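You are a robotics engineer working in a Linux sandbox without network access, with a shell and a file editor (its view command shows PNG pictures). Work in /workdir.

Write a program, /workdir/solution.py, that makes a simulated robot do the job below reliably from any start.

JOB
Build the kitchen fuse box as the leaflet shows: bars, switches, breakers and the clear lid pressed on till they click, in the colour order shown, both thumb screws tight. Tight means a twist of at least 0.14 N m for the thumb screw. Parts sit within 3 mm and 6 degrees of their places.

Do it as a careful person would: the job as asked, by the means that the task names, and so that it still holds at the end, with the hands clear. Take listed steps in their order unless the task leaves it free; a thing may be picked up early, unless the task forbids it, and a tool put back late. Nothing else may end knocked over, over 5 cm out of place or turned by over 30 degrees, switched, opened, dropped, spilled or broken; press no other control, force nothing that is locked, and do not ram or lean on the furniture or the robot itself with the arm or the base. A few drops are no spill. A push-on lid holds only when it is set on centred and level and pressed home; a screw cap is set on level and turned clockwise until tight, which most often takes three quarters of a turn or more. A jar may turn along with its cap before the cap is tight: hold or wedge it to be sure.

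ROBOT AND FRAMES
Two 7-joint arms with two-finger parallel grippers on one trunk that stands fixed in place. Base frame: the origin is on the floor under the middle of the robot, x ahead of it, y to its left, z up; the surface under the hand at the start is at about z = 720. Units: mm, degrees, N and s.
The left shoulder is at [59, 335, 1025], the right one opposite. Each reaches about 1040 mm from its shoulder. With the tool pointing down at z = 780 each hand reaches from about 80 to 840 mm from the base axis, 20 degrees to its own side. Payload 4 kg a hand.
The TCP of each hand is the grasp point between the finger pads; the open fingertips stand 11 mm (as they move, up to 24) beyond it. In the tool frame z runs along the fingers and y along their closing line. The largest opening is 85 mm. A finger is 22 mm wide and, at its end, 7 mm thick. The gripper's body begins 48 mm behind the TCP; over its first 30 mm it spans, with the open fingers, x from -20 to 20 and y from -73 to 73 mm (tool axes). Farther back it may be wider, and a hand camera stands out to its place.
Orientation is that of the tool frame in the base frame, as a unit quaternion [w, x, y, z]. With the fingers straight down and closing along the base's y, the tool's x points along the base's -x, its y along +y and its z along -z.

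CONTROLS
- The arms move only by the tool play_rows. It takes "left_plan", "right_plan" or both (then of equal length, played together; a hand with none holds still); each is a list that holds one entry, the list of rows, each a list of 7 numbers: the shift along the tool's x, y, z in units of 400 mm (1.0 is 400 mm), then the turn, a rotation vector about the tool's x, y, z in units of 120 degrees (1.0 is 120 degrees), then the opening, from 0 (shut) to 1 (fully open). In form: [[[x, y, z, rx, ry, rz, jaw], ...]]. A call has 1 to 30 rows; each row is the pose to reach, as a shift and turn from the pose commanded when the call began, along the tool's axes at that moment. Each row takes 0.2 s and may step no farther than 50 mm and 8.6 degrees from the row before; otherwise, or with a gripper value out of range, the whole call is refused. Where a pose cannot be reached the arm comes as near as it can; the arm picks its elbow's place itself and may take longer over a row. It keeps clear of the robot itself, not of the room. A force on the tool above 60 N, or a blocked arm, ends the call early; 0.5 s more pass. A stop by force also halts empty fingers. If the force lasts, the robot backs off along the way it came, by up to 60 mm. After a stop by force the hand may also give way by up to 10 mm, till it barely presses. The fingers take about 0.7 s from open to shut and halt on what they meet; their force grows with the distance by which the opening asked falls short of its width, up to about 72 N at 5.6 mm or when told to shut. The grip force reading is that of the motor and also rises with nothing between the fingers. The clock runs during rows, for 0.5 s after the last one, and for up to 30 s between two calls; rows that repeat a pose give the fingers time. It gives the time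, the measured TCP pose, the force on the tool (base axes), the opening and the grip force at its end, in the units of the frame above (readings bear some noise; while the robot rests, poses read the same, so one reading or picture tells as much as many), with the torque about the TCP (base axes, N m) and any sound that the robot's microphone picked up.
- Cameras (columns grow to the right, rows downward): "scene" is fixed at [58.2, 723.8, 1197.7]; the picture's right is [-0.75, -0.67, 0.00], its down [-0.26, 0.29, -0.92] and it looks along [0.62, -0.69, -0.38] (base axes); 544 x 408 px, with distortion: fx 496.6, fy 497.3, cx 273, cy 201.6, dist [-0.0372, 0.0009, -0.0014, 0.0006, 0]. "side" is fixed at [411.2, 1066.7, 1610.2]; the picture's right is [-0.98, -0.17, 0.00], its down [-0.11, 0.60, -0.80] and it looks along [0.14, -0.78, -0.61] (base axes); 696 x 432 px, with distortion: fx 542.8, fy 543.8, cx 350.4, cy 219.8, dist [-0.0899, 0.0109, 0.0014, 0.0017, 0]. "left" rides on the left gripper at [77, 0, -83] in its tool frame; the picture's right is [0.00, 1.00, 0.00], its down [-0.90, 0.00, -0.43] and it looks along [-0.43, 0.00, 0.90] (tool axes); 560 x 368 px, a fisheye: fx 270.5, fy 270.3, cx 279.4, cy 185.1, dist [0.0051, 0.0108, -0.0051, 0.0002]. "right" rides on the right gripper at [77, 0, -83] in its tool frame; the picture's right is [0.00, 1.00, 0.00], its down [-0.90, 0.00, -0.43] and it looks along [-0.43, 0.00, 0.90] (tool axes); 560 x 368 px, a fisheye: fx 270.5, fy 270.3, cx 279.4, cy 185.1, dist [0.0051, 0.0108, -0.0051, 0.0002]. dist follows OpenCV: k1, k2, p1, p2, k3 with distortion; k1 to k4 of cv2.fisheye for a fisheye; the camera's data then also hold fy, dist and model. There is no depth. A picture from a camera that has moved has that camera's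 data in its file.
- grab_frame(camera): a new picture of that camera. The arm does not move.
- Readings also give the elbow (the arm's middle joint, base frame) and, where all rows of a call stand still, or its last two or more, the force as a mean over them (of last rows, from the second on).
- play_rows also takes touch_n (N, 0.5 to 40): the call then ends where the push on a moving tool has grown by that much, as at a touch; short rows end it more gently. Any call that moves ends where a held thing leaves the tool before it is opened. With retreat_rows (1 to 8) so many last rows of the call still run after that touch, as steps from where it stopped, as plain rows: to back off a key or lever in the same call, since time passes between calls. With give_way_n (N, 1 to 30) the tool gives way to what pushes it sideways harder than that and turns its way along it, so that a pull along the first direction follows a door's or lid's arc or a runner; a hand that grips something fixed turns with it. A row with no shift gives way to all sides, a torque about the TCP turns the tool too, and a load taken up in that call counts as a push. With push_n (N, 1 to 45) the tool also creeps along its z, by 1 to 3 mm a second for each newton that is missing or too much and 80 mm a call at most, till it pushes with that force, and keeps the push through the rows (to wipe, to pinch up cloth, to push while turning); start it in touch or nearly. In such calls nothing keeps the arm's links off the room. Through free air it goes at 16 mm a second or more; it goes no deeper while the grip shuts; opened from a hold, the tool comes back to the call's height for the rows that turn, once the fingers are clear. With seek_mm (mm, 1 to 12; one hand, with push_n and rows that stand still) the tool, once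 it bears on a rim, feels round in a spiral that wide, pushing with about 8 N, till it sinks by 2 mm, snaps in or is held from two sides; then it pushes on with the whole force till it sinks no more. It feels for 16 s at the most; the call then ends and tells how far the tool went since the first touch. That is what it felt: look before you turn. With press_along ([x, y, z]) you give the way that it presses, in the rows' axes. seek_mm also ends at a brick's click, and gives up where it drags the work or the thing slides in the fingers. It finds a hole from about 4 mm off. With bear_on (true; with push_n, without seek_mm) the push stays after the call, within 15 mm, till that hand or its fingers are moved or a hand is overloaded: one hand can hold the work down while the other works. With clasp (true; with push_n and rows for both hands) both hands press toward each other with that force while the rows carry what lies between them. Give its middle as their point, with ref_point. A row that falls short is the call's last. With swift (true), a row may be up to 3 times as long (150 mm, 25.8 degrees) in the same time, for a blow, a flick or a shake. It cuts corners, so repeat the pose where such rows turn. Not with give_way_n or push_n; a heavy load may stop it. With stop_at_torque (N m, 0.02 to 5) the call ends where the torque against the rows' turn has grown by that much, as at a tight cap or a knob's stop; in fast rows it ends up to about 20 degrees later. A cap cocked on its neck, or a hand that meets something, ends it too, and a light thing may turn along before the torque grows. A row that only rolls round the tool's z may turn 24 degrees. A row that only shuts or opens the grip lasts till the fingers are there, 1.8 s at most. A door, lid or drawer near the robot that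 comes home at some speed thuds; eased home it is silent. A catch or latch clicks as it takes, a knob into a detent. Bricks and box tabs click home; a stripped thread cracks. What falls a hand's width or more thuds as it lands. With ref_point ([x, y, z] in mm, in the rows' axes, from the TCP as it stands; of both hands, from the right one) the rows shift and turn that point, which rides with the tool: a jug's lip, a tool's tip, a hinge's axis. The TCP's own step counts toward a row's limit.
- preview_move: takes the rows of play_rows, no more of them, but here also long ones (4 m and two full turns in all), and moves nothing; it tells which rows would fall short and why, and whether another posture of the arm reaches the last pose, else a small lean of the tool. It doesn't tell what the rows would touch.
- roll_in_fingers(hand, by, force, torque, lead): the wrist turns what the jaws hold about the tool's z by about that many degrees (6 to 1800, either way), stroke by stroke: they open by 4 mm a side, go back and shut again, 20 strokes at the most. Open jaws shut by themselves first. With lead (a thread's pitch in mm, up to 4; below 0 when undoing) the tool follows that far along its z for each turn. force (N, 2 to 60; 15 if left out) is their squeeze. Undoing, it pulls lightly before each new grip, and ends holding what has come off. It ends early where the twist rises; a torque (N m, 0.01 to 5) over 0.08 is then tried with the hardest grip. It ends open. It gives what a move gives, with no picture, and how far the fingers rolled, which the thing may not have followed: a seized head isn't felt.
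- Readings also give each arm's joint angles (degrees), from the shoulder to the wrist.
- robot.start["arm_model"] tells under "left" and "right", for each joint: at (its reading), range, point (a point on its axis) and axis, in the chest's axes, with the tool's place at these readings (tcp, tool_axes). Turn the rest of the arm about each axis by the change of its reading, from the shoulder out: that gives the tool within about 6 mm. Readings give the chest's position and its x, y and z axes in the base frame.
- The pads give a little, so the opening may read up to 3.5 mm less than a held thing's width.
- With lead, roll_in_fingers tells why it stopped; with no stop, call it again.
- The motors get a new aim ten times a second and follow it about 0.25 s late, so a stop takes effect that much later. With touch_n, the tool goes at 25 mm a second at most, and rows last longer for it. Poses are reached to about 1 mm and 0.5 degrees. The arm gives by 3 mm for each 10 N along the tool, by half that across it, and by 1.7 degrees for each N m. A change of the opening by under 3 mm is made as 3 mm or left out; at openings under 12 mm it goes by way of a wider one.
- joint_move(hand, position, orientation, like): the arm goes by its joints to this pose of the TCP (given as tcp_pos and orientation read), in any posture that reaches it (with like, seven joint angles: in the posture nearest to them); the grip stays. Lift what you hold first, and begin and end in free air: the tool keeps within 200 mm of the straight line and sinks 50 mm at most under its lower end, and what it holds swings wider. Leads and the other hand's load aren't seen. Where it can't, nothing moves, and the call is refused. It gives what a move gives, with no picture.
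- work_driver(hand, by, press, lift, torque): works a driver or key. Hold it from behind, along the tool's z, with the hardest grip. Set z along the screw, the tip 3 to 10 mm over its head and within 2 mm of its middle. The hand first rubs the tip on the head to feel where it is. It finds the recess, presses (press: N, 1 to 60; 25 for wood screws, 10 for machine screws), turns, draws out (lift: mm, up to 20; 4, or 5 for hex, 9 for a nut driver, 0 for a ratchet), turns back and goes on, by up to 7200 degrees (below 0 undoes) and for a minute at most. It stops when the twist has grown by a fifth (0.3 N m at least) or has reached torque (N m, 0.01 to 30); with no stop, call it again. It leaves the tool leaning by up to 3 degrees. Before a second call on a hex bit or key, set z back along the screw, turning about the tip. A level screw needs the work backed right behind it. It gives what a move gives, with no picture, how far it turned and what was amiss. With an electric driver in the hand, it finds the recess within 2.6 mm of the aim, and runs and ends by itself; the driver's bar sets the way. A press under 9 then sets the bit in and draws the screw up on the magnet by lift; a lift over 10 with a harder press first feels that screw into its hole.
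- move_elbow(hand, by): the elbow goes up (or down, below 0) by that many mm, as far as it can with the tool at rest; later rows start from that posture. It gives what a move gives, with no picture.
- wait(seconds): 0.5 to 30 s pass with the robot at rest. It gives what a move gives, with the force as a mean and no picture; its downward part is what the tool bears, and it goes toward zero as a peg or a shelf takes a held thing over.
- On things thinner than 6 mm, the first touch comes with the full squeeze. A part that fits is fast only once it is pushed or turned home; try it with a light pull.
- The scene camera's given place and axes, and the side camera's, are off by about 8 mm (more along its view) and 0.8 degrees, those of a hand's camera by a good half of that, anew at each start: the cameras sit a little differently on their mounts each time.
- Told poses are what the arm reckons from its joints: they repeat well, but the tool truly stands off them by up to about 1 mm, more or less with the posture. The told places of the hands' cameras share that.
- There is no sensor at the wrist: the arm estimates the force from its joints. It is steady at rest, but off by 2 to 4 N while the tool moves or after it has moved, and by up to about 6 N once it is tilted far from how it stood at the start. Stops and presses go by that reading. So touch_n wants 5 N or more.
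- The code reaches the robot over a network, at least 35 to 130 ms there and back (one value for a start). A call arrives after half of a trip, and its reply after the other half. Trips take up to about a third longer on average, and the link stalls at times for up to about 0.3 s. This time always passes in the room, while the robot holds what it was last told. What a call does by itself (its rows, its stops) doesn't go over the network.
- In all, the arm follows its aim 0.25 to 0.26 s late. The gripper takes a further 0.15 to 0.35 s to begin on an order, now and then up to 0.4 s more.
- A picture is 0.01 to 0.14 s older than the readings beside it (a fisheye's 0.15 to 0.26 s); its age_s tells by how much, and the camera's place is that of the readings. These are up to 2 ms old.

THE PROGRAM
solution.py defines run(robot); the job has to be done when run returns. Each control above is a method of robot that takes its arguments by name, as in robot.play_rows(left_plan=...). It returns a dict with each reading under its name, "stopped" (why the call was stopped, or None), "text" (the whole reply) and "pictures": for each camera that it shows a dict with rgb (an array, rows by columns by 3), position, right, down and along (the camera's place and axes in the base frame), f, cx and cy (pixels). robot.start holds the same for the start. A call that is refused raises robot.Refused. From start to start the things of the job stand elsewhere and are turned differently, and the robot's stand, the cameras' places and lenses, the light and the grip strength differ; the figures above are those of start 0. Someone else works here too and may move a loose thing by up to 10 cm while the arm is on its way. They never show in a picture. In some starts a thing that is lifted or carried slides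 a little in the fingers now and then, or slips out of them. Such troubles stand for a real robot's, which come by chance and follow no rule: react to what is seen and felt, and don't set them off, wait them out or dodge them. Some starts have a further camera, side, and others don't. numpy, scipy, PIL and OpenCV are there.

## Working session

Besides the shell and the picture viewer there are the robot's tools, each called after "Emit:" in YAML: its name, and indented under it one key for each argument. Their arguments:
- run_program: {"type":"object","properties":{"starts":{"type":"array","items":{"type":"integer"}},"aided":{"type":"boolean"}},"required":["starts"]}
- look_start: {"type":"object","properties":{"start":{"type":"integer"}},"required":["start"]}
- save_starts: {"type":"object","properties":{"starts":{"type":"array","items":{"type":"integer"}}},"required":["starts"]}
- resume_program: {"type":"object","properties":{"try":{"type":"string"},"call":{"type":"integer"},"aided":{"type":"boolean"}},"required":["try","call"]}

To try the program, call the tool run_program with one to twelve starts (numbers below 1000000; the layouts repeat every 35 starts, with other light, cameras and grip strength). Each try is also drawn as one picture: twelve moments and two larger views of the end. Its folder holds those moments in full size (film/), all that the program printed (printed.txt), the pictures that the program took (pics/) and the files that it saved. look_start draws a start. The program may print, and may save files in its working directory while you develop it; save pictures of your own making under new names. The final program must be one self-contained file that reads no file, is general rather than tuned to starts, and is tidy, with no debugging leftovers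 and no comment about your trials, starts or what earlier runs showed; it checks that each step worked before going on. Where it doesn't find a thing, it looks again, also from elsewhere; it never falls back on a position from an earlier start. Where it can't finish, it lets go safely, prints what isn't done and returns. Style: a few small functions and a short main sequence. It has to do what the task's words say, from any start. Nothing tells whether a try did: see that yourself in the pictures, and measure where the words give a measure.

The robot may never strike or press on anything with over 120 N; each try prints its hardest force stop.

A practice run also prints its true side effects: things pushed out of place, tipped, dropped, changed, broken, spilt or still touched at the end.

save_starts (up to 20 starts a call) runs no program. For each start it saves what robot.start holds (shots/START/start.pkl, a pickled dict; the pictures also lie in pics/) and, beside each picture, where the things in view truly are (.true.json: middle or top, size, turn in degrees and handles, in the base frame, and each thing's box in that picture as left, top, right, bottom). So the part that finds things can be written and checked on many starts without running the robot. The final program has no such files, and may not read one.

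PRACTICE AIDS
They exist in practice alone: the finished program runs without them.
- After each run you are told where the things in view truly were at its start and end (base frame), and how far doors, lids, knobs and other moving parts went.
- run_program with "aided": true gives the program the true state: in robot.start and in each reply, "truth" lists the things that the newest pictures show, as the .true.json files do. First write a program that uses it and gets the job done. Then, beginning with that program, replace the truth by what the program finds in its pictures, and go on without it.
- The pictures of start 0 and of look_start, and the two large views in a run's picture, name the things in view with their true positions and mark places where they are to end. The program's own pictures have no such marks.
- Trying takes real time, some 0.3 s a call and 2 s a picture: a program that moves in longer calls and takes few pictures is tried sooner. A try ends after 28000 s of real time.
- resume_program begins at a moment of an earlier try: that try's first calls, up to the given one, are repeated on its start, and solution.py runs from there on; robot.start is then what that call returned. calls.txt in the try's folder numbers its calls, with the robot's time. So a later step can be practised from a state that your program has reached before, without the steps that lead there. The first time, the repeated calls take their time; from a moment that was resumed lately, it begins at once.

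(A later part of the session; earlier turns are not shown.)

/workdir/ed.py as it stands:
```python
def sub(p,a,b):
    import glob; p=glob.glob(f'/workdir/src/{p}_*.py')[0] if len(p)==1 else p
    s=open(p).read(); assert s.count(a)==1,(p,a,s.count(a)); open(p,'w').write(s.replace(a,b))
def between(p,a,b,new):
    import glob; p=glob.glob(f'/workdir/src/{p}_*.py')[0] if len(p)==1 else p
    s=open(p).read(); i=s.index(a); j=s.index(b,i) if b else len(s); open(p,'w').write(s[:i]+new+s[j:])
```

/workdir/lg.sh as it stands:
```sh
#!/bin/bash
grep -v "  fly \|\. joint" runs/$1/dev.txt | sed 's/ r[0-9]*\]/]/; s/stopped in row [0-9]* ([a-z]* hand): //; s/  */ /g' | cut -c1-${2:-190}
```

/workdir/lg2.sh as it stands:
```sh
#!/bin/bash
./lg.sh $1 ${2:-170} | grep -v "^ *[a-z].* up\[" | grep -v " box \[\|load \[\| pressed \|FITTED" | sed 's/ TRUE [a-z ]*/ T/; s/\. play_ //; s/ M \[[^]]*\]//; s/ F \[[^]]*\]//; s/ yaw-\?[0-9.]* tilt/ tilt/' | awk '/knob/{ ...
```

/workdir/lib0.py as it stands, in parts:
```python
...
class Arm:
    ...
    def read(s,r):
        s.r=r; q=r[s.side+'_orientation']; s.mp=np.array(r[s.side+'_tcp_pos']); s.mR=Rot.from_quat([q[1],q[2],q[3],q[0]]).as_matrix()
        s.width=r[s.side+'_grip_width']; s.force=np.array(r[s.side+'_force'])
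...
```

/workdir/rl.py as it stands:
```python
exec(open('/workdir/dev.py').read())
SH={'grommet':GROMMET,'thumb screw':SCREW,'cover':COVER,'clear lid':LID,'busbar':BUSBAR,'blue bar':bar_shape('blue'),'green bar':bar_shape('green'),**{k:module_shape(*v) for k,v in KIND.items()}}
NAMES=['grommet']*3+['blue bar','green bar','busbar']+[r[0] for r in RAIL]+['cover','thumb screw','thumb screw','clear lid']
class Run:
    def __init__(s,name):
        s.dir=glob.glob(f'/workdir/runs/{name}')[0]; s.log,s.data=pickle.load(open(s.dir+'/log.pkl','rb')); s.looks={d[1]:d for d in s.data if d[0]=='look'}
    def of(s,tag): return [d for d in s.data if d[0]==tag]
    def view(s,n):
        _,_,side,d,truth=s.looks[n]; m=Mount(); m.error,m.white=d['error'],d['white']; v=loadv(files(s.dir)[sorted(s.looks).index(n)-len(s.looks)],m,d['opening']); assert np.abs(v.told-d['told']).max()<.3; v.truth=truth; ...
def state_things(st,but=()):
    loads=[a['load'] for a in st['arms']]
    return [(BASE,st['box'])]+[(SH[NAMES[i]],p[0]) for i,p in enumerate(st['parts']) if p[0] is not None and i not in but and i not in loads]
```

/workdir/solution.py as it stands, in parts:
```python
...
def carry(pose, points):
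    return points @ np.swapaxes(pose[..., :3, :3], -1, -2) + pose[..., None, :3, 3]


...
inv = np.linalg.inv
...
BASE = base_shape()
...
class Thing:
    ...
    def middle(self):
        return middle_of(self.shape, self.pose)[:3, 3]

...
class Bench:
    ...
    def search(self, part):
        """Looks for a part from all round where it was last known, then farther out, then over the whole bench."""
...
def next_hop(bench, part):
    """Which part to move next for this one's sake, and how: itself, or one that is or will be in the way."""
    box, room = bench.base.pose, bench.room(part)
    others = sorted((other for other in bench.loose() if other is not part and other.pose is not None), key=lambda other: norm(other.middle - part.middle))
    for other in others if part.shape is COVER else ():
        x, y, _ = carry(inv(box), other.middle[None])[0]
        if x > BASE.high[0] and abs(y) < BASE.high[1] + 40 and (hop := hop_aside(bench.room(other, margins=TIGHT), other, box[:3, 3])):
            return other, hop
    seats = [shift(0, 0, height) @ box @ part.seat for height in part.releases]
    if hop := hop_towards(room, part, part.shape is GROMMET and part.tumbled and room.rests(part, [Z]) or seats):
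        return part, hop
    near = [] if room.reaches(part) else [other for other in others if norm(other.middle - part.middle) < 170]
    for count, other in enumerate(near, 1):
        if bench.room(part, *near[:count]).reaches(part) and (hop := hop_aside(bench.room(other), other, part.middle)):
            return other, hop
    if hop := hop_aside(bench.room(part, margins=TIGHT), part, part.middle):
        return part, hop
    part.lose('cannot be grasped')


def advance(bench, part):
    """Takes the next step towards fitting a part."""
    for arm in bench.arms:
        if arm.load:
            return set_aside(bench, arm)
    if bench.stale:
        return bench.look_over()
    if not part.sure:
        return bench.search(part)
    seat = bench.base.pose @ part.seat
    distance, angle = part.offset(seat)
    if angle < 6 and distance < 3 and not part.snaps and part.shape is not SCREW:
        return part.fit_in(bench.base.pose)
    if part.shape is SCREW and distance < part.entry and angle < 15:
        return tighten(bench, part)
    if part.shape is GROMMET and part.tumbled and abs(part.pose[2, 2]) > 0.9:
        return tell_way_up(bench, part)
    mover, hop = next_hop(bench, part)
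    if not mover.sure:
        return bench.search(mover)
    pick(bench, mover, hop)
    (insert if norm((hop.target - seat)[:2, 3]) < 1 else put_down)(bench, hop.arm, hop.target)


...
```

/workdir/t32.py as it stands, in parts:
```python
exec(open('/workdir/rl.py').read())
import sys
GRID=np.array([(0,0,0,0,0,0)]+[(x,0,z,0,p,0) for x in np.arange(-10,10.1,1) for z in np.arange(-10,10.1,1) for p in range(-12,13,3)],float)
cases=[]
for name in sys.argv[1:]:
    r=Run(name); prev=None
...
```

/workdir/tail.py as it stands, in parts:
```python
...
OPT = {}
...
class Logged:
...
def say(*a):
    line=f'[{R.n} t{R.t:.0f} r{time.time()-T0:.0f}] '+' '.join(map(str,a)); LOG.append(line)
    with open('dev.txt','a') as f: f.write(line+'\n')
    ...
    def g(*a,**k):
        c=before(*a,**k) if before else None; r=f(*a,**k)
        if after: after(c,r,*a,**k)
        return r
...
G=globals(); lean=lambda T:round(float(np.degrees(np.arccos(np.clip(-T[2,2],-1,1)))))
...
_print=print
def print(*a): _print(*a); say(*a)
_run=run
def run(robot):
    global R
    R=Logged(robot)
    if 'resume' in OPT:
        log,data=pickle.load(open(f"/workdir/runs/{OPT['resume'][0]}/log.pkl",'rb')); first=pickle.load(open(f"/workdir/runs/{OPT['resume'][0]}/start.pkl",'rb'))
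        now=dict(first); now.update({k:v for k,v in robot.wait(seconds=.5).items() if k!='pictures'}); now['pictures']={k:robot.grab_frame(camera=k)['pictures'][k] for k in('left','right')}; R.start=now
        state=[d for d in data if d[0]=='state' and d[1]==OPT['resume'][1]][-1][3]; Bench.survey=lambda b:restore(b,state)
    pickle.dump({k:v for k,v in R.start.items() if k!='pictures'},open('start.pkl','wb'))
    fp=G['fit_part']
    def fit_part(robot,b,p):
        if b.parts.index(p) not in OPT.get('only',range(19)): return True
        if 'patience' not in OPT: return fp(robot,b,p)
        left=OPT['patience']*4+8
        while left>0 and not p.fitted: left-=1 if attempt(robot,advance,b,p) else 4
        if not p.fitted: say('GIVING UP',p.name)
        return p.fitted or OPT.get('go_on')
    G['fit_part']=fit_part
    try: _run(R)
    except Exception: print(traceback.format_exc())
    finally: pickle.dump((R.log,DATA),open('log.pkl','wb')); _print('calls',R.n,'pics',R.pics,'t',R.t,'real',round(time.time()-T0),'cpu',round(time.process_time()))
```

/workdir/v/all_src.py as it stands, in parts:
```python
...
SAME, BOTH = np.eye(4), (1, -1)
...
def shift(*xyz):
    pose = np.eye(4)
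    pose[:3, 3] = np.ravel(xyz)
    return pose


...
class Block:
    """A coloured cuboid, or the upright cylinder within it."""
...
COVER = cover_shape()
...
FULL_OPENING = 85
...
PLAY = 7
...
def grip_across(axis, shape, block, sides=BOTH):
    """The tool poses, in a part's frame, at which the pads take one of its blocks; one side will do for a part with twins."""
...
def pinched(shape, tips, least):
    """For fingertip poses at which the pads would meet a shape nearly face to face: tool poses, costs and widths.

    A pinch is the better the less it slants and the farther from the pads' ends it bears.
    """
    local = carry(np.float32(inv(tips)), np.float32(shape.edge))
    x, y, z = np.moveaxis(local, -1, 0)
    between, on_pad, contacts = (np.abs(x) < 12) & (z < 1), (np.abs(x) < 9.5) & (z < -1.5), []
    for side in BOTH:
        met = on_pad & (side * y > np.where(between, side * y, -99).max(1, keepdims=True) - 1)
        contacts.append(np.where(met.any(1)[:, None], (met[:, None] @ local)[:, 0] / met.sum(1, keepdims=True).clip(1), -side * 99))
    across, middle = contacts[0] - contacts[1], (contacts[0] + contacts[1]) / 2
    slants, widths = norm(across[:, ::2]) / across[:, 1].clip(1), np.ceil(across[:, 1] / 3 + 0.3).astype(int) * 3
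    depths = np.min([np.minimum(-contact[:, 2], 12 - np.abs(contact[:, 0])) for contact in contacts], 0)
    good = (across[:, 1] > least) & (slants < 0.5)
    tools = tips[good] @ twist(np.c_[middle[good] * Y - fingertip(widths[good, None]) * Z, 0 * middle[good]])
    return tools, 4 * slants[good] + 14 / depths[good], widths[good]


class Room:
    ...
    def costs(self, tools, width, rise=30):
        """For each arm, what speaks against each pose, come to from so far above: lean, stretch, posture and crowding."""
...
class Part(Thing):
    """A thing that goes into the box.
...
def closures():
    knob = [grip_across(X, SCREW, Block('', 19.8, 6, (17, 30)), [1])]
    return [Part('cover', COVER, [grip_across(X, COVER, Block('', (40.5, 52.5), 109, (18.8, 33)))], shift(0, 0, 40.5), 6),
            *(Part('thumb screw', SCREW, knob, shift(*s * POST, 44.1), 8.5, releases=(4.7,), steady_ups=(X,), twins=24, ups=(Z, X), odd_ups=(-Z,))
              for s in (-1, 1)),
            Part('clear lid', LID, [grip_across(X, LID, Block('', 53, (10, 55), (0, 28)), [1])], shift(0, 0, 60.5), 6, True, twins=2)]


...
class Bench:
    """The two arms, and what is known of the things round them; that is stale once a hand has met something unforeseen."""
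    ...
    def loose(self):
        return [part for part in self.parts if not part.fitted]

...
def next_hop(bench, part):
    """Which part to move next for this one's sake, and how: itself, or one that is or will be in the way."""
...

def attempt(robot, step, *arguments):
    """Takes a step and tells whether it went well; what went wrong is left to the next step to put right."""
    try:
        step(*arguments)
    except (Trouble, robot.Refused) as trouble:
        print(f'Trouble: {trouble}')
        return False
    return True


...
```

View /workdir/v/a.png

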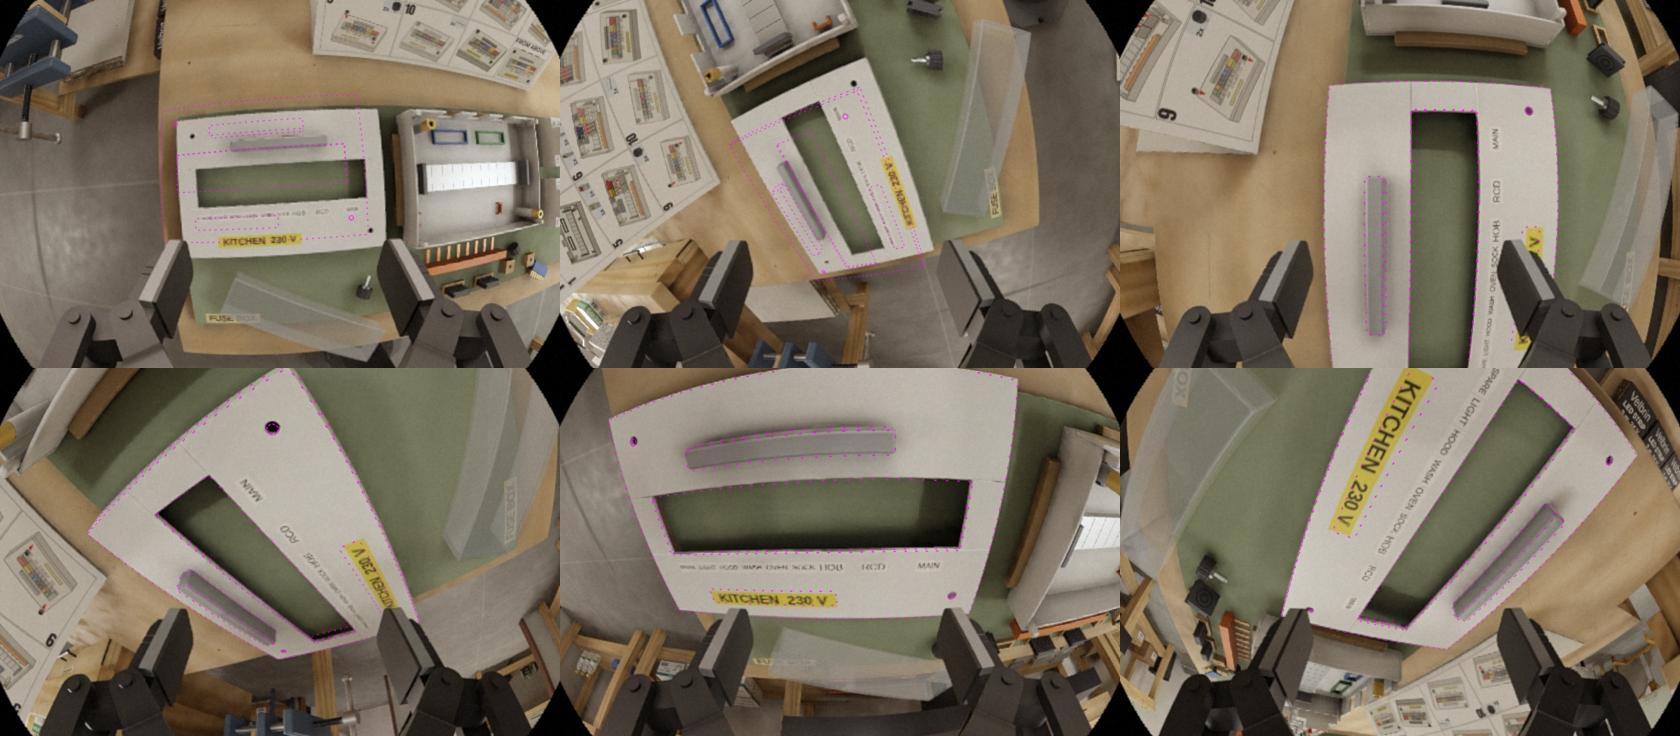

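```bash
cd /workdir && cp -r src src_ctx10 && cat ed.py && cat > e1.py <<'EOF'
exec(open('ed.py').read())
sub('h',"good = (across[:, 1] > least) & (slants < 0.5)","good = (across[:, 1] > least) & (widths <= FULL_OPENING - PLAY) & (slants < 0.5)")
sub('i',"""    return [Part('cover', COVER, [grip_across(X, COVER, Block('', (40.5, 52.5), 109, (18.8, 33)))], shift(0, 0, 40.5), 6),""",
"""    handle = grip_across(X, COVER, Block('', (40.5, 52.5), 109, (18.8, 33)))
    rims = [grip_across(X, COVER, Block('', (-85, -23.5), 109, (0, 18.8))),
            *(grip_across(Y, COVER, Block('', 47, (s * 102.8, s * 125), (0, 18.8))) for s in BOTH)]
    return [Part('cover', COVER, [handle, *(rim._replace(costs=rim.costs + 4, leeway=4) for rim in rims)], shift(0, 0, 40.5), 6),""")
between('l',"def attempt(",None,'''def attempt(step, *arguments):
    """Takes a step and tells whether it went well; whatever went wrong is left to the next step to put right."""
    try:
        step(*arguments)
    except Exception as trouble:
        print(f'Trouble: {trouble}')
        return False
    return True


def fit_part(bench, part):
    """Keeps at one part until it is in or has given too much trouble."""
    patience = 36
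    while patience > 0 and not part.fitted:
        patience -= 1 if attempt(advance, bench, part) else 3
    return part.fitted


def run(robot):
    bench = Bench(robot)
    if attempt(bench.survey) or attempt(bench.survey):
        for part in bench.parts:
            if not fit_part(bench, part):
                break
    for arm in bench.arms:
        if arm.load:
            attempt(set_aside, bench, arm)
        attempt(bench.park, arm)
    print('Not done: ' + ', '.join(part.name for part in bench.loose()) if bench.loose() else 'The fuse box is built.')
''')
t=open('tail.py').read()
t=t.replace("def fit_part(robot,b,p):","def fit_part(b,p):").replace("return fp(robot,b,p)","return fp(b,p)").replace("attempt(robot,advance,b,p)","attempt(advance,b,p)")
t=t.replace("def print(*a): _print(*a); say(*a)","import sys\ndef print(*a):\n    _print(*a); say(*a)\n    if sys.exc_info()[0] not in (None,Trouble): _print('BUG',traceback.format_exc()); say('BUG',traceback.format_exc())")
open('tail.py','w').write(t)
EOF
python3 e1.py && cat >> t50.py <<'EOF'
    t=time.time(); m,h=next_hop(b,p); print(time.time()-t,m.name,h.arm.side,h.grip.width,h.cost,(h.start@h.grasp).round(2),h.grasp.round(2),h.target.round(2))
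    print([len(g.tools) for g in p.grips],[g.costs.min() for g in p.grips])
EOF
OMP_NUM_THREADS=1 python3 t50.py; for s in 103 97; do ./lg2.sh 023_start$s | cut -c1-170; done; grep -h "stock" runs/023_*/dev.txt | cut -c1-60
```

```text
def sub(p,a,b):
    import glob; p=glob.glob(f'/workdir/src/{p}_*.py')[0] if len(p)==1 else p
    s=open(p).read(); assert s.count(a)==1,(p,a,s.count(a)); open(p,'w').write(s.replace(a,b))
def between(p,a,b,new):
    import glob; p=glob.glob(f'/workdir/src/{p}_*.py')[0] if len(p)==1 else p
    s=open(p).read(); i=s.index(a); j=s.index(b,i) if b else len(s); open(p,'w').write(s[:i]+new+s[j:])
cover [[  1.    0.    0.1 730.3]
 [ -0.    1.    0.1 316.9]
 [ -0.1  -0.1   1.  732.2]
 [  0.    0.    0.    1. ]]
reaches True
[575  12] 0.010842806
[421 375] [331  12]
10 0
0.07801175117492676 cover left 61.5 6.3162166300900076 [[  0.   -1.   -0.1 677.8]
 [ -0.9   0.   -0.3 317.2]
 [  0.3   0.1  -0.9 760.5]
 [  0.    0.    0.    1. ]] [[  0.   -1.    0.  -54.2]
 [ -1.    0.   -0.3  -1.2]
 [  0.3   0.   -1.   24.7]
 [  0.    0.    0.    1. ]] [[  1.   -0.    0.  707.4]
 [  0.    1.    0.    9.4]
 [  0.    0.    1.  772.5]
 [  0.    0.    0.    1. ]]
[310, 1668, 882, 882] [np.float64(2.4014140407368125), np.float64(5.3785261543612926), np.float64(6.852886023485374), np.float64(6.852886023485374)]
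[116 t195] calibrated [707.3 9.4 732. 0. 0. 0.1] 0.6 [(array([ 1. , 2. , -15.4, 0.6, 0.4, -0.1]), array([143.7, 134.5, 122.2], dtype=float32)), (array([ 1.5, 3.1, -8.3, 0
[116 t195] stock True [('leaflet', array([965. , -4.3, 851.9])), ('clutter', array([707.3, 9.4, 732. ])), ('cloth', array([ 618. , -552. , 782.5]))] 
[116 t195] HOP thumb screw [840.5 -34.8 729.9] up[ 1. -0. -0.] yaw102 right w20 lean 30>30 cost 4.2 to [ 568. -364. 741.9] up [-0. 1. 0.]
[116 t195] search thumb screw [840.5 -34.8 729.9] up[ 1. -0. -0.] yaw102
[131 t254] found [840.7 -34.2 729.9] up[ 1. 0. -0.] yaw101 0.55 T[ -85.7 -140.8 40.1] tilt0
[131 t254] HOP thumb screw [840.7 -34.2 729.9] up[ 1. 0. -0.] yaw101 right w20 lean 30>30 cost 4.2 to [ 568. -364. 741.9] up [-0. 1. 0.]
[135 t266] sight thumb screw [-0.4 -0.3 -0. 0. -0. 0.4] [0.53, 0.53] T[ -85.3 -140.5 40.1] tilt0
[144 t281] [ 563.1 -371.6 835.8] heard: thud | the held thing left the tool
[144 t281] Trouble: the thumb screw has slipped out of the fingers
[144 t281] HOP cover [707.5 292. 748.5] up[ 0. -0. 1.] yaw90 left w12 lean 30>30 cost 5.5 to [707.3 9.4 789. ] up [0. 0. 1.]
[150 t292] sight cover [ 0.4 0.4 0.5 -0. 0.1 0. ] [0.42, 0.42] T[-0.9 0.6 -0. ] tilt0
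[164 t311] in at [-0.2 -0.1 -0.1 0.2 0.2 -0.2] release 0.0
[170 t317] sight cover [-0.1 0.2 1.4 0.1 -0.2 -0.1] [0.59, 0.59, 0.59] T[-0.4 0.1 -1. ] tilt0
[170 t317] check [1.4 0.2]
[175 t329] Not done: grommet, grommet, grommet, blue bar, green bar, busbar, main switch, earth leakage switch, purple breaker, blue breaker, black breaker, black breaker
[115 t195] calibrated [707.4 -39.6 732. 0. 0. -0.1] 0.64 [(array([ 2.9, -0.3, -3.2, -0.1, 0.1, 0.3]), array([128. , 123.7, 114.5], dtype=float32)), (array([ 2.6, -3.9, -5
[115 t195] stock True [('leaflet', array([974.3, 6.2, 852.2])), ('clutter', array([707.4, -39.6, 732. ])), ('cloth', array([ 633. , -612. , 782.5]))] 
[115 t195] HOP thumb screw [831.7 -52.1 729.9] up[ 1. 0. -0.] yaw94 right w20 lean 21>15 cost 3.3 to [ 580. -420. 741.9] up [-0. 1. 0.]
[115 t195] search thumb screw [831.7 -52.1 729.9] up[ 1. 0. -0.] yaw94
[130 t258] found [831. -51.4 729.9] up[ 1. 0. -0.] yaw94 0.60 T[ -76. -173.6 40.1] tilt0
[130 t258] HOP thumb screw [831. -51.4 729.9] up[ 1. 0. -0.] yaw94 right w20 lean 21>15 cost 3.3 to [ 580. -420. 741.9] up [-0. 1. 0.]
[135 t273] sight thumb screw [ 0.3 -0.2 -0.1 -0. 0. 0.2] [0.5, 0.5] T[ -76.3 -173.4 40.2] tilt0
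[140 t282] Trouble: the thumb screw was not grasped as planned
[140 t282] HOP thumb screw [831.3 -51.6 729.8] up[ 1. -0. 0.] yaw94 right w20 lean 21>15 cost 5.4 to [ 580. -420. 741.9] up [-0. 1. 0.]
[140 t282] search thumb screw [831.3 -51.6 729.8] up[ 1. -0. 0.] yaw94
[162 t325] found [ 872.6 -144.6 729.9] up[ 1. -0. -0.] yaw16 0.51 T[-117.6 -80.4 40.1] tilt0
[162 t325] HOP thumb screw [ 872.6 -144.6 729.9] up[ 1. -0. -0.] yaw16 right w33 lean 26>5 cost 3.9 to [ 580. -420. 741.9] up [ 0.9 -0.5 0. ]
[162 t325] search thumb screw [ 872.6 -144.6 729.9] up[ 1. -0. -0.] yaw16
[183 t370] found [ 872.8 -144.2 729.9] up[ 1. -0. -0.] yaw15 0.60 T[-117.8 -80.8 40.1] tilt0
[183 t370] HOP thumb screw [ 872.8 -144.2 729.9] up[ 1. -0. -0.] yaw15 right w33 lean 27>13 cost 3.7 to [ 572. -296. 741.9] up [ 1. -0.3 0. ]
[186 t383] sight thumb screw [-0.4 -0.8 -0. -0. -0. 1.8] [0.46, 0.48] T[-117.4 -80. 40.1] tilt0
[198 t401] HOP cover [708.3 242.6 748.5] up[ 0. -0. 1.] yaw90 left w12 lean 30>30 cost 6.2 to [707.4 -39.6 789. ] up [0. 0. 1.]
[204 t414] sight cover [ 0.4 0.8 1.3 -0. 0.1 -0. ] [0.5, 0.5] T[-1.7 -0.4 -0.8] tilt0
[218 t434] in at [-0.4 -0.1 0.1 -0. -0. 0.3] release 0.0
[224 t440] sight cover [-0.2 -0.6 0.6 0.1 0.1 -0. ] [0.65, 0.65, 0.66] T[-1.2 -0.8 -0.7] tilt0
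[224 t440] check [0.9 0.1]
[229 t452] Not done: grommet, grommet, grommet, blue bar, green bar, busbar, main switch, earth leakage switch, purple breaker, blue breaker, black breaker, black breaker
[108 t186 r402] stock True [('leaflet', array([998.9,  -2.5,
[110 t186 r440] stock True [('leaflet', array([986.9,  32. ,
[116 t195 r408] stock True [('leaflet', array([965. ,  -4.3,
[109 t190 r422] stock False [('leaflet', array([ 965.6, -145
[163 t303 r552] stock True [('leaflet', array([ 965.6, -145.
[107 t187 r399] stock True [('leaflet', array([946.7,  21.7,
[113 t200 r445] stock True [('leaflet', array([982.1,  56.8,
[107 t192 r468] stock True [('leaflet', array([974.2,  14.1,
[108 t183 r380] stock True [('leaflet', array([964.7, 117.6,
[105 t180 r326] stock True [('leaflet', array([987. , -19.9,
[108 t184 r329] stock True [('leaflet', array([ 972.2, -160.
[115 t195 r374] stock True [('leaflet', array([974.3,   6.2,
[110 t194 r405] stock True [('leaflet', array([970.5, -84.9,
```

```bash
cd /workdir && cat > e2.py <<'EOF'
exec(open('ed.py').read())
sub('l',"""        x, y, _ = carry(inv(box), other.middle[None])[0]
        if x > BASE.high[0] and abs(y) < BASE.high[1] + 40 and (hop""","""        x, y, _ = carry(inv(box), other.middle[None])[0] / BASE.high
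        if x > -1 and abs(y) < (1.32 if x > 1 else 1) and (hop""")
sub('l',"""    if not part.sure:
        return bench.search(part)
""","""    for other in bench.loose():
        if not other.sure and (other.handled or other is part):
            return bench.search(other)
""")
t=open('tail.py').read()
t=t.replace("    fp=G['fit_part']\n","""    fp=G['fit_part']
    if 'hook' in OPT: OPT['hook']()
""")
open('tail.py','w').write(t)
EOF
python3 e2.py && cat mk.sh && ./mk.sh "OPT.update(only=(15,),patience=6,go_on=1,resume=('023_start74',196))
def _hook():
    s=Bench.survey
    def survey(b): s(b); b.scenery.append(slab('mods',(44,204),76,b.base.pose))
    Bench.survey=survey
OPT['hook']=_hook" && tail -n +1 solution.py | grep -n "_hook" 
```

```text
#!/bin/bash
# mk.sh 'OPT.update(...)' -> solution.py with dev tail ; mk.sh final -> plain
cd /workdir
if [ "$1" = final ]; then cat src/*.py > solution.py; else (cat src/*.py; sed "s|^#OPTS|$1|" tail.py) > solution.py; fi
python3 -c "import ast;ast.parse(open('/workdir/solution.py').read())" && wc -l solution.py
1734 solution.pysed: -e expression #1, char 77: unterminated 's' command
```

```bash
cd /workdir && cat > mk.sh <<'EOF'
#!/bin/bash
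# mk.sh 'OPT.update(...)' -> solution.py with dev tail ; mk.sh final -> plain
cd /workdir
if [ "$1" = final ]; then cat src/*.py > solution.py; else (cat src/*.py; python3 -c "import sys;print(open('tail.py').read().replace('#OPTS',sys.argv[1]))" "$1") > solution.py; fi
python3 -c "import ast;ast.parse(open('/workdir/solution.py').read())" && wc -l solution.py
EOF
./mk.sh "OPT.update(only=(15,),patience=6,go_on=1,resume=('023_start74',196))
def _hook():
    s=Bench.survey
    def survey(b): s(b); b.scenery.append(slab('mods',(44,204),76,b.base.pose))
    Bench.survey=survey
OPT['hook']=_hook" && grep -n "_hook" solution.py
```

```text
1844 solution.py
1742:def _hook():
1746:OPT['hook']=_hook
```

Emit:
resume_program:
  try: "023_start74"
  call: 196
  aided: true

```text
start 74: the program ran to its end; ended at 598 s after 112 calls; force stops 0; side effects: none; picture: runs/024_start74/film.png
truly, at the start (base frame, mm): cable grommet middle [556.0, 142.0, 746.0], turned -33.0 degrees; cable grommet middle [540.0, 46.0, 746.0], turned -90.0 degrees; cable grommet middle [540.0, -18.0, 746.0], turned -90.0 degrees; busbar middle [592.0, 30.0, 743.0], turned -90.0 degrees; fuse box cover middle [707.0, 293.0, 749.0], turned -90.0 degrees; blue neutral bar middle [525.0, -169.0, 739.0], turned -118.0 degrees; green earth bar middle [532.0, -318.0, 739.0], turned -102.0 degrees; main switch middle [755.0, -175.0, 770.0], turned -90.0 degrees; earth leakage switch middle [523.0, -398.0, 750.0], turned -109.0 degrees; purple breaker middle [755.0, -365.0, 770.0], turned -90.0 degrees; blue breaker middle [653.0, -165.0, 770.0], turned -90.0 degrees; black breaker middle [755.0, -275.0, 770.0], turned -90.0 degrees; black breaker middle [653.0, -235.0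, 770.0], turned -90.0 degrees; orange breaker middle [653.0, -365.0, 770.0], turned -90.0 degrees; green breaker middle [755.0, -230.0, 770.0], turned -90.0 degrees; blank module middle [755.0, -320.0, 765.0], turned -90.0 degrees
truly, at the end (base frame, mm): cable grommet middle [556.0, 142.0, 746.0], turned -33.0 degrees; cable grommet middle [540.0, 46.0, 746.0], turned -90.0 degrees; cable grommet middle [540.0, -18.0, 746.0], turned -90.0 degrees; busbar middle [592.0, 30.0, 743.0], turned -90.0 degrees; fuse box cover middle [707.0, 9.0, 789.0], turned -90.0 degrees; blue neutral bar middle [525.0, -169.0, 739.0], turned -118.0 degrees; green earth bar middle [532.0, -318.0, 739.0], turned -102.0 degrees; main switch middle [755.0, -175.0, 770.0], turned -90.0 degrees; earth leakage switch middle [523.0, -398.0, 750.0], turned -109.0 degrees; purple breaker middle [755.0, -365.0, 770.0], turned -90.0 degrees; blue breaker middle [653.0, -165.0, 770.0], turned -90.0 degrees; black breaker middle [755.0, -275.0, 770.0], turned -90.0 degrees; black breaker middle [653.0, -235.0, 770.0], turned -90.0 degrees; orange breaker middle [653.0, -365.0, 770.0], turned -90.0 degrees; green breaker middle [755.0, -230.0, 770.0], turned -90.0 degrees; blank module middle [755.0, -320.0, 765.0], turned -90.0 degrees
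Trouble: the cover has slipped out of the fingers
Trouble: the box is not to be seen
Not done: grommet, grommet, grommet, blue bar, green bar, busbar, main switch, earth leakage switch, purple breaker, blue breaker, black breaker, black breaker, orange breaker, green breaker, blank module, thumb screw, thumb screw, clear lid
calls 109 pics 19 t 598.2 real 465 cpu 22
```

```bash
cd /workdir && cat runs/024_start74/dev.txt | cut -c1-200
```

```text
[0 t0 r248] search thumb screw [576.  191.9 743.1] up[ 0.9 -0.5  0. ] yaw90
[13 t413 r275]   found [572.2 189.8 741.9] up[ 1. -0. -0.] yaw71 0.57 TRUE cable grommet [-16.2 -47.8   4.1] yaw-33.0 tilt0
[13 t413 r275] HOP cover [731.4 317.7 748.7] up[-0.1 -0.   1. ] yaw90 left w62 lean 5>0 cost 16.1 to [696.  376.  748.5] up [0. 0. 1.]
[17 t418 r280]   sight cover [ 0.4 -0.3  1.2 -0.1 -0.2 -0. ] [0.44, 0.44] TRUE fuse box cover [-0.8  1.6 -1.9] yaw-90.0 tilt5
[22 t428 r290]    . play_  [678.8 313.2 854.3] F [-0.2 -0.5 -0.3] M [-0.07, 0.0, -0.09] stopped in row 2 (left hand): the held thing left the tool
[22 t428 r290] Trouble: the cover has slipped out of the fingers
[22 t428 r290] search cover [733.3 316.9 844.5] up[-0.1 -0.1  1. ] yaw90
[26 t442 r303]    . joint  [718.3 293.7 874.1] F [ 0.1  0.3 -0.6] M [-0.12, 0.11, -0.04] 
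[43 t473 r331]    . joint  [700.9 318.4 990.6] F [-1.   1.6 -0.2] M [-0.4, -0.07, -0.03] 
[48 t482 r338]    . joint  [675.4 262.2 978. ] F [0.  0.9 0. ] M [-0.25, -0.01, -0.14] 
[50 t483 r342]   found [731.1 316.8 748.8] up[-0.1 -0.   1. ] yaw89 0.48 TRUE fuse box cover [-0.1  1.2  0.2] yaw-91.0 tilt5
[50 t483 r342] HOP cover [731.1 316.8 748.8] up[-0.1 -0.   1. ] yaw89 left w62 lean 5>0 cost 16.1 to [696.  376.  748.5] up [0. 0. 1.]
[53 t496 r351]    . joint  [676.8 313.5 873.5] F [ 0.9 -0.4 -0.4] M [-0.03, 0.18, -0.13] 
[55 t497 r352]   sight cover [ 0.6  0.1  0.4 -0.1 -0.  -0. ] [0.42, 0.42] TRUE fuse box cover [-0.7  1.1 -0.2] yaw-91.0 tilt5
[63 t514 r372]    . joint  [749.5 383.4 885.3] F [-0.9 -0.2 -2.9] M [-0.02, -0.16, -0.06] 
[65 t516 r375]   load [ 0.3 -0.1  0.2 -0.4 -0.1 -0.2] 0.41 w61.3 g[-0.  0.  1.] TRUE fuse box cover [-0.9  1.6 -1. ] yaw90.0 tilt0
[67 t521 r381]   lower short 1.0
[69 t523 r384] HOP cover [696.3 375.1 748.5] up[0. 0. 1.] yaw-90 left w12 lean 30>30 cost 6.3 to [707.4   9.4 789. ] up [0. 0. 1.]
[73 t535 r392]    . joint  [649.1 357.2 877.8] F [ 0.   1.8 -0.5] M [-0.32, -0.05, -0.06] 
[75 t536 r393]   sight cover [-0.7 -0.5  0.7 -0.  -0.   0.3] [0.46, 0.46] TRUE fuse box cover [-0.6  2.4 -0.2] yaw90.0 tilt0
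[83 t554 r415]    . joint  [742.   30.4 975.7] F [-0.8 -1.3 -2.5] M [0.04, 0.07, 0.13] 
[85 t556 r419]   load [-0.7 -0.5  0.4  0.  -0.2 -0.1] 0.56 w11.9 g[-0.5  0.   0.9] TRUE fuse box cover [-0.8  0.2 -0.5] yaw-90.0 tilt0
[85 t556 r419]   box [0.3, -0.61, 0.08, -0.0, 0.0, 0.0] [0.54, 0.51]
[89 t560 r426]   load [ 0.1 -0.  -0.2  0.  -0.1  0.1] 0.58 w11.9 g[-0.5 -0.   0.9] TRUE fuse box cover [-0.3 -0.4 -0.7] yaw-90.0 tilt0
[89 t560 r426]   box [0.19, -0.4, 0.18, -0.01, 0.0, 0.0] [0.66, 0.62]
[91 t565 r433]   in at [ 0.6  0.5  0.  -0.2  0.1 -0.2] release 0.0
[97 t571 r440] Trouble: the box is not to be seen
[97 t571 r440] search cover [708.    9.6 789.3] up[-0. -0.  1.] yaw90
[107 t591 r459]   found [707.1   8.3 789.2] up[-0. -0.  1.] yaw90 0.57 TRUE fuse box cover [-0.1  0.7 -0.2] yaw-90.0 tilt0
[107 t591 r459] FITTED cover
[109 t598 r465] Not done: grommet, grommet, grommet, blue bar, green bar, busbar, main switch, earth leakage switch, purple breaker, blue breaker, black breaker, black breaker, orange breaker, green b
```

```bash
cd /workdir && ./mk.sh "pass" && OMP_NUM_THREADS=1 timeout 500 python3 mock.py 3 2>&1 | tail -5
```

```text
1839 solution.py
  hop thumb screw left 1344 44
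  hop thumb screw right 1505 44
  hop clear lid right 1677 44
The fuse box is built.
3 sim 1723 calls 899 pics 135 swings 45 cpu 106
```

Emit:
run_program:
  starts: [137,113,128,138]

```text
start 137: the program ran to its end; ended at 2440 s after 1264 calls; force stops 0; side effects: none; picture: runs/025_start137/film.png
truly, at the start (base frame, mm): cable grommet middle [540.0, 110.0, 746.0], turned -90.0 degrees; cable grommet middle [540.0, 46.0, 746.0], turned -90.0 degrees; cable grommet middle [546.0, 160.0, 746.0], turned 49.0 degrees; busbar middle [592.0, 30.0, 743.0], turned -90.0 degrees; fuse box cover middle [707.0, 293.0, 749.0], turned -90.0 degrees; blue neutral bar middle [525.0, -140.0, 739.0], turned -85.0 degrees; green earth bar middle [531.0, -287.0, 739.0], turned -137.0 degrees; main switch middle [755.0, -175.0, 770.0], turned -90.0 degrees; earth leakage switch middle [653.0, -300.0, 770.0], turned -90.0 degrees; purple breaker middle [755.0, -365.0, 770.0], turned -90.0 degrees; blue breaker middle [653.0, -165.0, 770.0], turned -90.0 degrees; black breaker middle [755.0, -275.0, 770.0], turned -90.0 degrees; black breaker middle [653.0, -235.0, 770.0], turned -90.0 degrees; orange breaker middle [653.0, -365.0, 770.0], turned -90.0 degrees; green breaker middle [755.0, -230.0, 770.0], turned -90.0 degrees; blank module middle [820.0, -323.0, 738.0], turned 0.0 degrees
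truly, at the end (base frame, mm): cable grommet middle [790.0, 11.0, 757.0], turned -90.0 degrees; cable grommet middle [790.0, 65.0, 757.0], turned -90.0 degrees; cable grommet middle [790.0, -44.0, 757.0], turned -90.0 degrees; busbar middle [664.0, 39.0, 746.0], turned -90.0 degrees; fuse box cover middle [707.0, 11.0, 789.0], turned -90.0 degrees; blue neutral bar middle [763.0, 53.0, 749.0], turned 90.0 degrees; green earth bar middle [763.0, -31.0, 749.0], turned 90.0 degrees; main switch middle [707.0, -72.0, 776.0], turned -90.0 degrees; earth leakage switch middle [707.0, -35.0, 776.0], turned -90.0 degrees; purple breaker middle [707.0, -8.0, 776.0], turned -90.0 degrees; blue breaker middle [707.0, 11.0, 776.0], turned -90.0 degrees; black breaker middle [707.0, 47.0, 776.0], turned -90.0 degrees; black breaker middle [707.0, 29.0, 776.0], turned -90.0 degrees; orange breaker middle [707.0, 66.0, 776.0], turned -90.0 degrees; green breaker middle [707.0, 84.0, 776.0], turned -91.0 degrees; blank module middle [707.0, 103.0, 771.0], turned 90.0 degrees

    s.n+=1; r=f(**kw); s.t=r.get('t',s.t); s.last=r
              ~^^^^^^
           ~~~~~~~~~~~~^^
Refused: it found no way there; nothing moved

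Trouble: it found no way there; nothing moved
BUG Traceback (most recent call last):
  File "solution.py", line 1709, in attempt
    step(*arguments)
    ~~~~^^^^^^^^^^^^
  File "solution.py", line 1767, in g
    c=before(*a,**k) if before else None; r=f(*a,**k)
                                            ~^^^^^^^^
  File "solution.py", line 1703, in advance
    (insert if norm((hop.target - seat)[:2, 3]) < 1 else put_down)(bench, hop.arm, hop.target)
    ~~~~~~~~~~~~~~~~~~~~~~~~~~~~~~~~~~~~~~~~~~~~~~~~~~~~~~~~~~~~~~^^^^^^^^^^^^^^^^^^^^^^^^^^^^
  File "solution.py", line 1510, in put_down
    bench.travel(arm, shift(0, 0, HOVER) @ target @ inv(arm.held))
    ~~~~~~~~~~~~^^^^^^^^^^^^^^^^^^^^^^^^^^^^^^^^^^^^^^^^^^^^^^^^^^
  File "solution.py", line 1317, in travel
    fly(arm, height_map(self.things(), 25), goal, *later)
    ~~~^^^^^^^^^^^^^^^^^^^^^^^^^^^^^^^^^^^^^^^^^^^^^^^^^^
  File "solution.py", line 1767, in g
    c=before(*a,**k) if before else None; r=f(*a,**k)
                                            ~^^^^^^^^
  File "solution.py", line 1259, in fly
    arm.swing(arm.column(path[-1], 0, 30)[-1], posture)
    ~~~~~~~~~^^^^^^^^^^^^^^^^^^^^^^^^^^^^^^^^^^^^^^^^^^
  File "solution.py", line 583, in swing
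    self.note(self.robot.joint_move(hand=self.side, position=(goal[:3, 3] + self.bias).tolist(),
              ~~~~~~~~~~~~~~~~~~~~~^^^^^^^^^^^^^^^^^^^^^^^^^^^^^^^^^^^^^^^^^^^^^^^^^^^^^^^^^^^^^
                                    orientation=quaternion.tolist(), like=posture.tolist()))
                                    ^^^^^^^^^^^^^^^^^^^^^^^^^^^^^^^^^^^^^^^^^^^^^^^^^^^^^^^
  File "solution.py", line 1748, in call
    s.n+=1; r=f(**kw); s.t=r.get('t',s.t); s.last=r
              ~^^^^^^
           ~~~~~~~~~~~~^^
Refused: it found no way there; nothing moved

Trouble: the orange breaker has slipped out of the fingers
Trouble: the thumb screw has slipped out of the fingers
Trouble: the clear lid does not go in
The fuse box is built.
calls 1264 pics 160 t 2440.0 real 2921 cpu 296

start 113: the program ran to its end; ended at 2106 s after 1102 calls; force stops 0; side effects: none; picture: runs/025_start113/film.png
truly, at the start (base frame, mm): cable grommet middle [525.0, 160.0, 746.0], turned 135.0 degrees; cable grommet middle [542.0, -54.0, 746.0], turned -136.0 degrees; cable grommet middle [578.0, 139.0, 746.0], turned -144.0 degrees; busbar middle [592.0, 30.0, 743.0], turned -90.0 degrees; fuse box cover middle [707.0, 293.0, 749.0], turned -90.0 degrees; blue neutral bar middle [538.0, -248.0, 739.0], turned -40.0 degrees; green earth bar middle [584.0, -335.0, 739.0], turned -86.0 degrees; main switch middle [755.0, -175.0, 770.0], turned -90.0 degrees; earth leakage switch middle [519.0, -382.0, 750.0], turned -166.0 degrees; purple breaker middle [755.0, -365.0, 770.0], turned -90.0 degrees; blue breaker middle [653.0, -165.0, 770.0], turned -90.0 degrees; black breaker middle [755.0, -275.0, 770.0], turned -90.0 degrees; black breaker middle [653.0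, -235.0, 770.0], turned -90.0 degrees; orange breaker middle [653.0, -365.0, 770.0], turned -90.0 degrees; green breaker middle [755.0, -230.0, 770.0], turned -90.0 degrees; blank module middle [830.0, -312.0, 736.0], turned 0.0 degrees
truly, at the end (base frame, mm): cable grommet middle [791.0, 10.0, 757.0], turned 90.0 degrees; cable grommet middle [791.0, -45.0, 757.0], turned -90.0 degrees; cable grommet middle [792.0, 65.0, 757.0], turned -90.0 degrees; busbar middle [665.0, 38.0, 746.0], turned -90.0 degrees; fuse box cover middle [707.0, 10.0, 789.0], turned -90.0 degrees; blue neutral bar middle [764.0, 52.0, 749.0], turned 90.0 degrees; green earth bar middle [763.0, -32.0, 749.0], turned 90.0 degrees; main switch middle [707.0, -73.0, 776.0], turned -90.0 degrees; earth leakage switch middle [707.0, -36.0, 776.0], turned -90.0 degrees; purple breaker middle [707.0, -9.0, 776.0], turned -90.0 degrees; blue breaker middle [707.0, 10.0, 776.0], turned -90.0 degrees; black breaker middle [708.0, 47.0, 776.0], turned -90.0 degrees; black breaker middle [708.0, 28.0, 776.0], turned -90.0 degrees; orange breaker middle [708.0, 65.0, 776.0], turned -90.0 degrees; green breaker middle [708.0, 83.0, 776.0], turned -90.0 degrees; blank module middle [708.0, 102.0, 771.0], turned 90.0 degrees
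Trouble: the black breaker has slipped out of the fingers
Trouble: the black breaker is not free for the fingers
Trouble: the thumb screw has slipped out of the fingers
The fuse box is built.
calls 1102 pics 144 t 2106.0 real 2524 cpu 262

start 128: the program ran to its end; ended at 2059 s after 1022 calls; force stops 0; side effects: none; picture: runs/025_start128/film.png
truly, at the start (base frame, mm): cable grommet middle [538.0, 59.0, 746.0], turned -104.0 degrees; cable grommet middle [540.0, -54.0, 746.0], turned -90.0 degrees; cable grommet middle [551.0, -278.0, 746.0], turned -38.0 degrees; busbar middle [592.0, -70.0, 743.0], turned -90.0 degrees; fuse box cover middle [707.0, 193.0, 749.0], turned -90.0 degrees; blue neutral bar middle [545.0, -360.0, 739.0], turned -14.0 degrees; green earth bar middle [548.0, -468.0, 739.0], turned 51.0 degrees; main switch middle [755.0, -275.0, 770.0], turned -90.0 degrees; earth leakage switch middle [653.0, -400.0, 770.0], turned -90.0 degrees; purple breaker middle [755.0, -465.0, 770.0], turned -90.0 degrees; blue breaker middle [653.0, -265.0, 770.0], turned -90.0 degrees; black breaker middle [755.0, -375.0, 770.0], turned -90.0 degrees; black breaker middle [653.0, -335.0, 770.0], turned -90.0 degrees; orange breaker middle [653.0, -465.0, 770.0], turned -90.0 degrees; green breaker middle [755.0, -330.0, 770.0], turned -90.0 degrees; blank module middle [820.0, -370.0, 754.0], turned -180.0 degrees
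truly, at the end (base frame, mm): cable grommet middle [791.0, -147.0, 757.0], turned 90.0 degrees; cable grommet middle [792.0, -37.0, 757.0], turned -90.0 degrees; cable grommet middle [792.0, -91.0, 757.0], turned -90.0 degrees; busbar middle [665.0, -63.0, 746.0], turned -90.0 degrees; fuse box cover middle [707.0, -92.0, 789.0], turned -90.0 degrees; blue neutral bar middle [764.0, -49.0, 749.0], turned 89.0 degrees; green earth bar middle [764.0, -133.0, 749.0], turned 90.0 degrees; main switch middle [707.0, -174.0, 776.0], turned -90.0 degrees; earth leakage switch middle [708.0, -137.0, 776.0], turned -90.0 degrees; purple breaker middle [708.0, -109.0, 776.0], turned -90.0 degrees; blue breaker middle [708.0, -91.0, 776.0], turned -90.0 degrees; black breaker middle [708.0, -54.0, 776.0], turned -90.0 degrees; black breaker middle [708.0, -73.0, 776.0], turned -90.0 degrees; orange breaker middle [708.0, -36.0, 776.0], turned -91.0 degrees; green breaker middle [708.0, -17.0, 776.0], turned -90.0 degrees; blank module middle [708.0, 1.0, 771.0], turned -91.0 degrees
The fuse box is built.
calls 1022 pics 126 t 2059.0 real 2613 cpu 190

start 138: the program ran to its end; ended at 2092 s after 1046 calls; force stops 0; side effects: none; picture: runs/025_start138/film.png
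truly, at the start (base frame, mm): cable grommet middle [545.0, 143.0, 746.0], turned -24.0 degrees; cable grommet middle [540.0, 46.0, 746.0], turned -90.0 degrees; cable grommet middle [540.0, -18.0, 746.0], turned -90.0 degrees; busbar middle [592.0, 30.0, 743.0], turned -90.0 degrees; fuse box cover middle [707.0, 293.0, 749.0], turned -90.0 degrees; blue neutral bar middle [509.0, -152.0, 732.0], turned 92.0 degrees; green earth bar middle [510.0, -369.0, 732.0], turned -90.0 degrees; main switch middle [755.0, -175.0, 770.0], turned -90.0 degrees; earth leakage switch middle [558.0, -280.0, 750.0], turned -81.0 degrees; purple breaker middle [755.0, -365.0, 770.0], turned -90.0 degrees; blue breaker middle [653.0, -165.0, 770.0], turned -90.0 degrees; black breaker middle [755.0, -275.0, 770.0], turned -90.0 degrees; black breaker middle [653.0, -235.0, 770.0], turned -90.0 degrees; orange breaker middle [653.0, -365.0, 770.0], turned -90.0 degrees; green breaker middle [755.0, -230.0, 770.0], turned -90.0 degrees; blank module middle [835.0, -343.0, 736.0], turned 0.0 degrees
truly, at the end (base frame, mm): cable grommet middle [790.0, 65.0, 757.0], turned -90.0 degrees; cable grommet middle [791.0, 10.0, 757.0], turned -90.0 degrees; cable grommet middle [791.0, -45.0, 757.0], turned -90.0 degrees; busbar middle [664.0, 38.0, 746.0], turned -90.0 degrees; fuse box cover middle [707.0, 9.0, 789.0], turned -90.0 degrees; blue neutral bar middle [763.0, 52.0, 749.0], turned 90.0 degrees; green earth bar middle [763.0, -32.0, 749.0], turned 90.0 degrees; main switch middle [707.0, -73.0, 776.0], turned -90.0 degrees; earth leakage switch middle [707.0, -36.0, 776.0], turned -90.0 degrees; purple breaker middle [707.0, -9.0, 776.0], turned -90.0 degrees; blue breaker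 middle [707.0, 10.0, 776.0], turned -90.0 degrees; black breaker middle [707.0, 46.0, 776.0], turned -90.0 degrees; black breaker middle [707.0, 28.0, 776.0], turned -90.0 degrees; orange breaker middle [707.0, 65.0, 776.0], turned -90.0 degrees; green breaker middle [707.0, 83.0, 776.0], turned -90.0 degrees; blank module middle [707.0, 102.0, 771.0], turned 91.0 degrees
The fuse box is built.
calls 1046 pics 138 t 2092.4 real 2556 cpu 243
```

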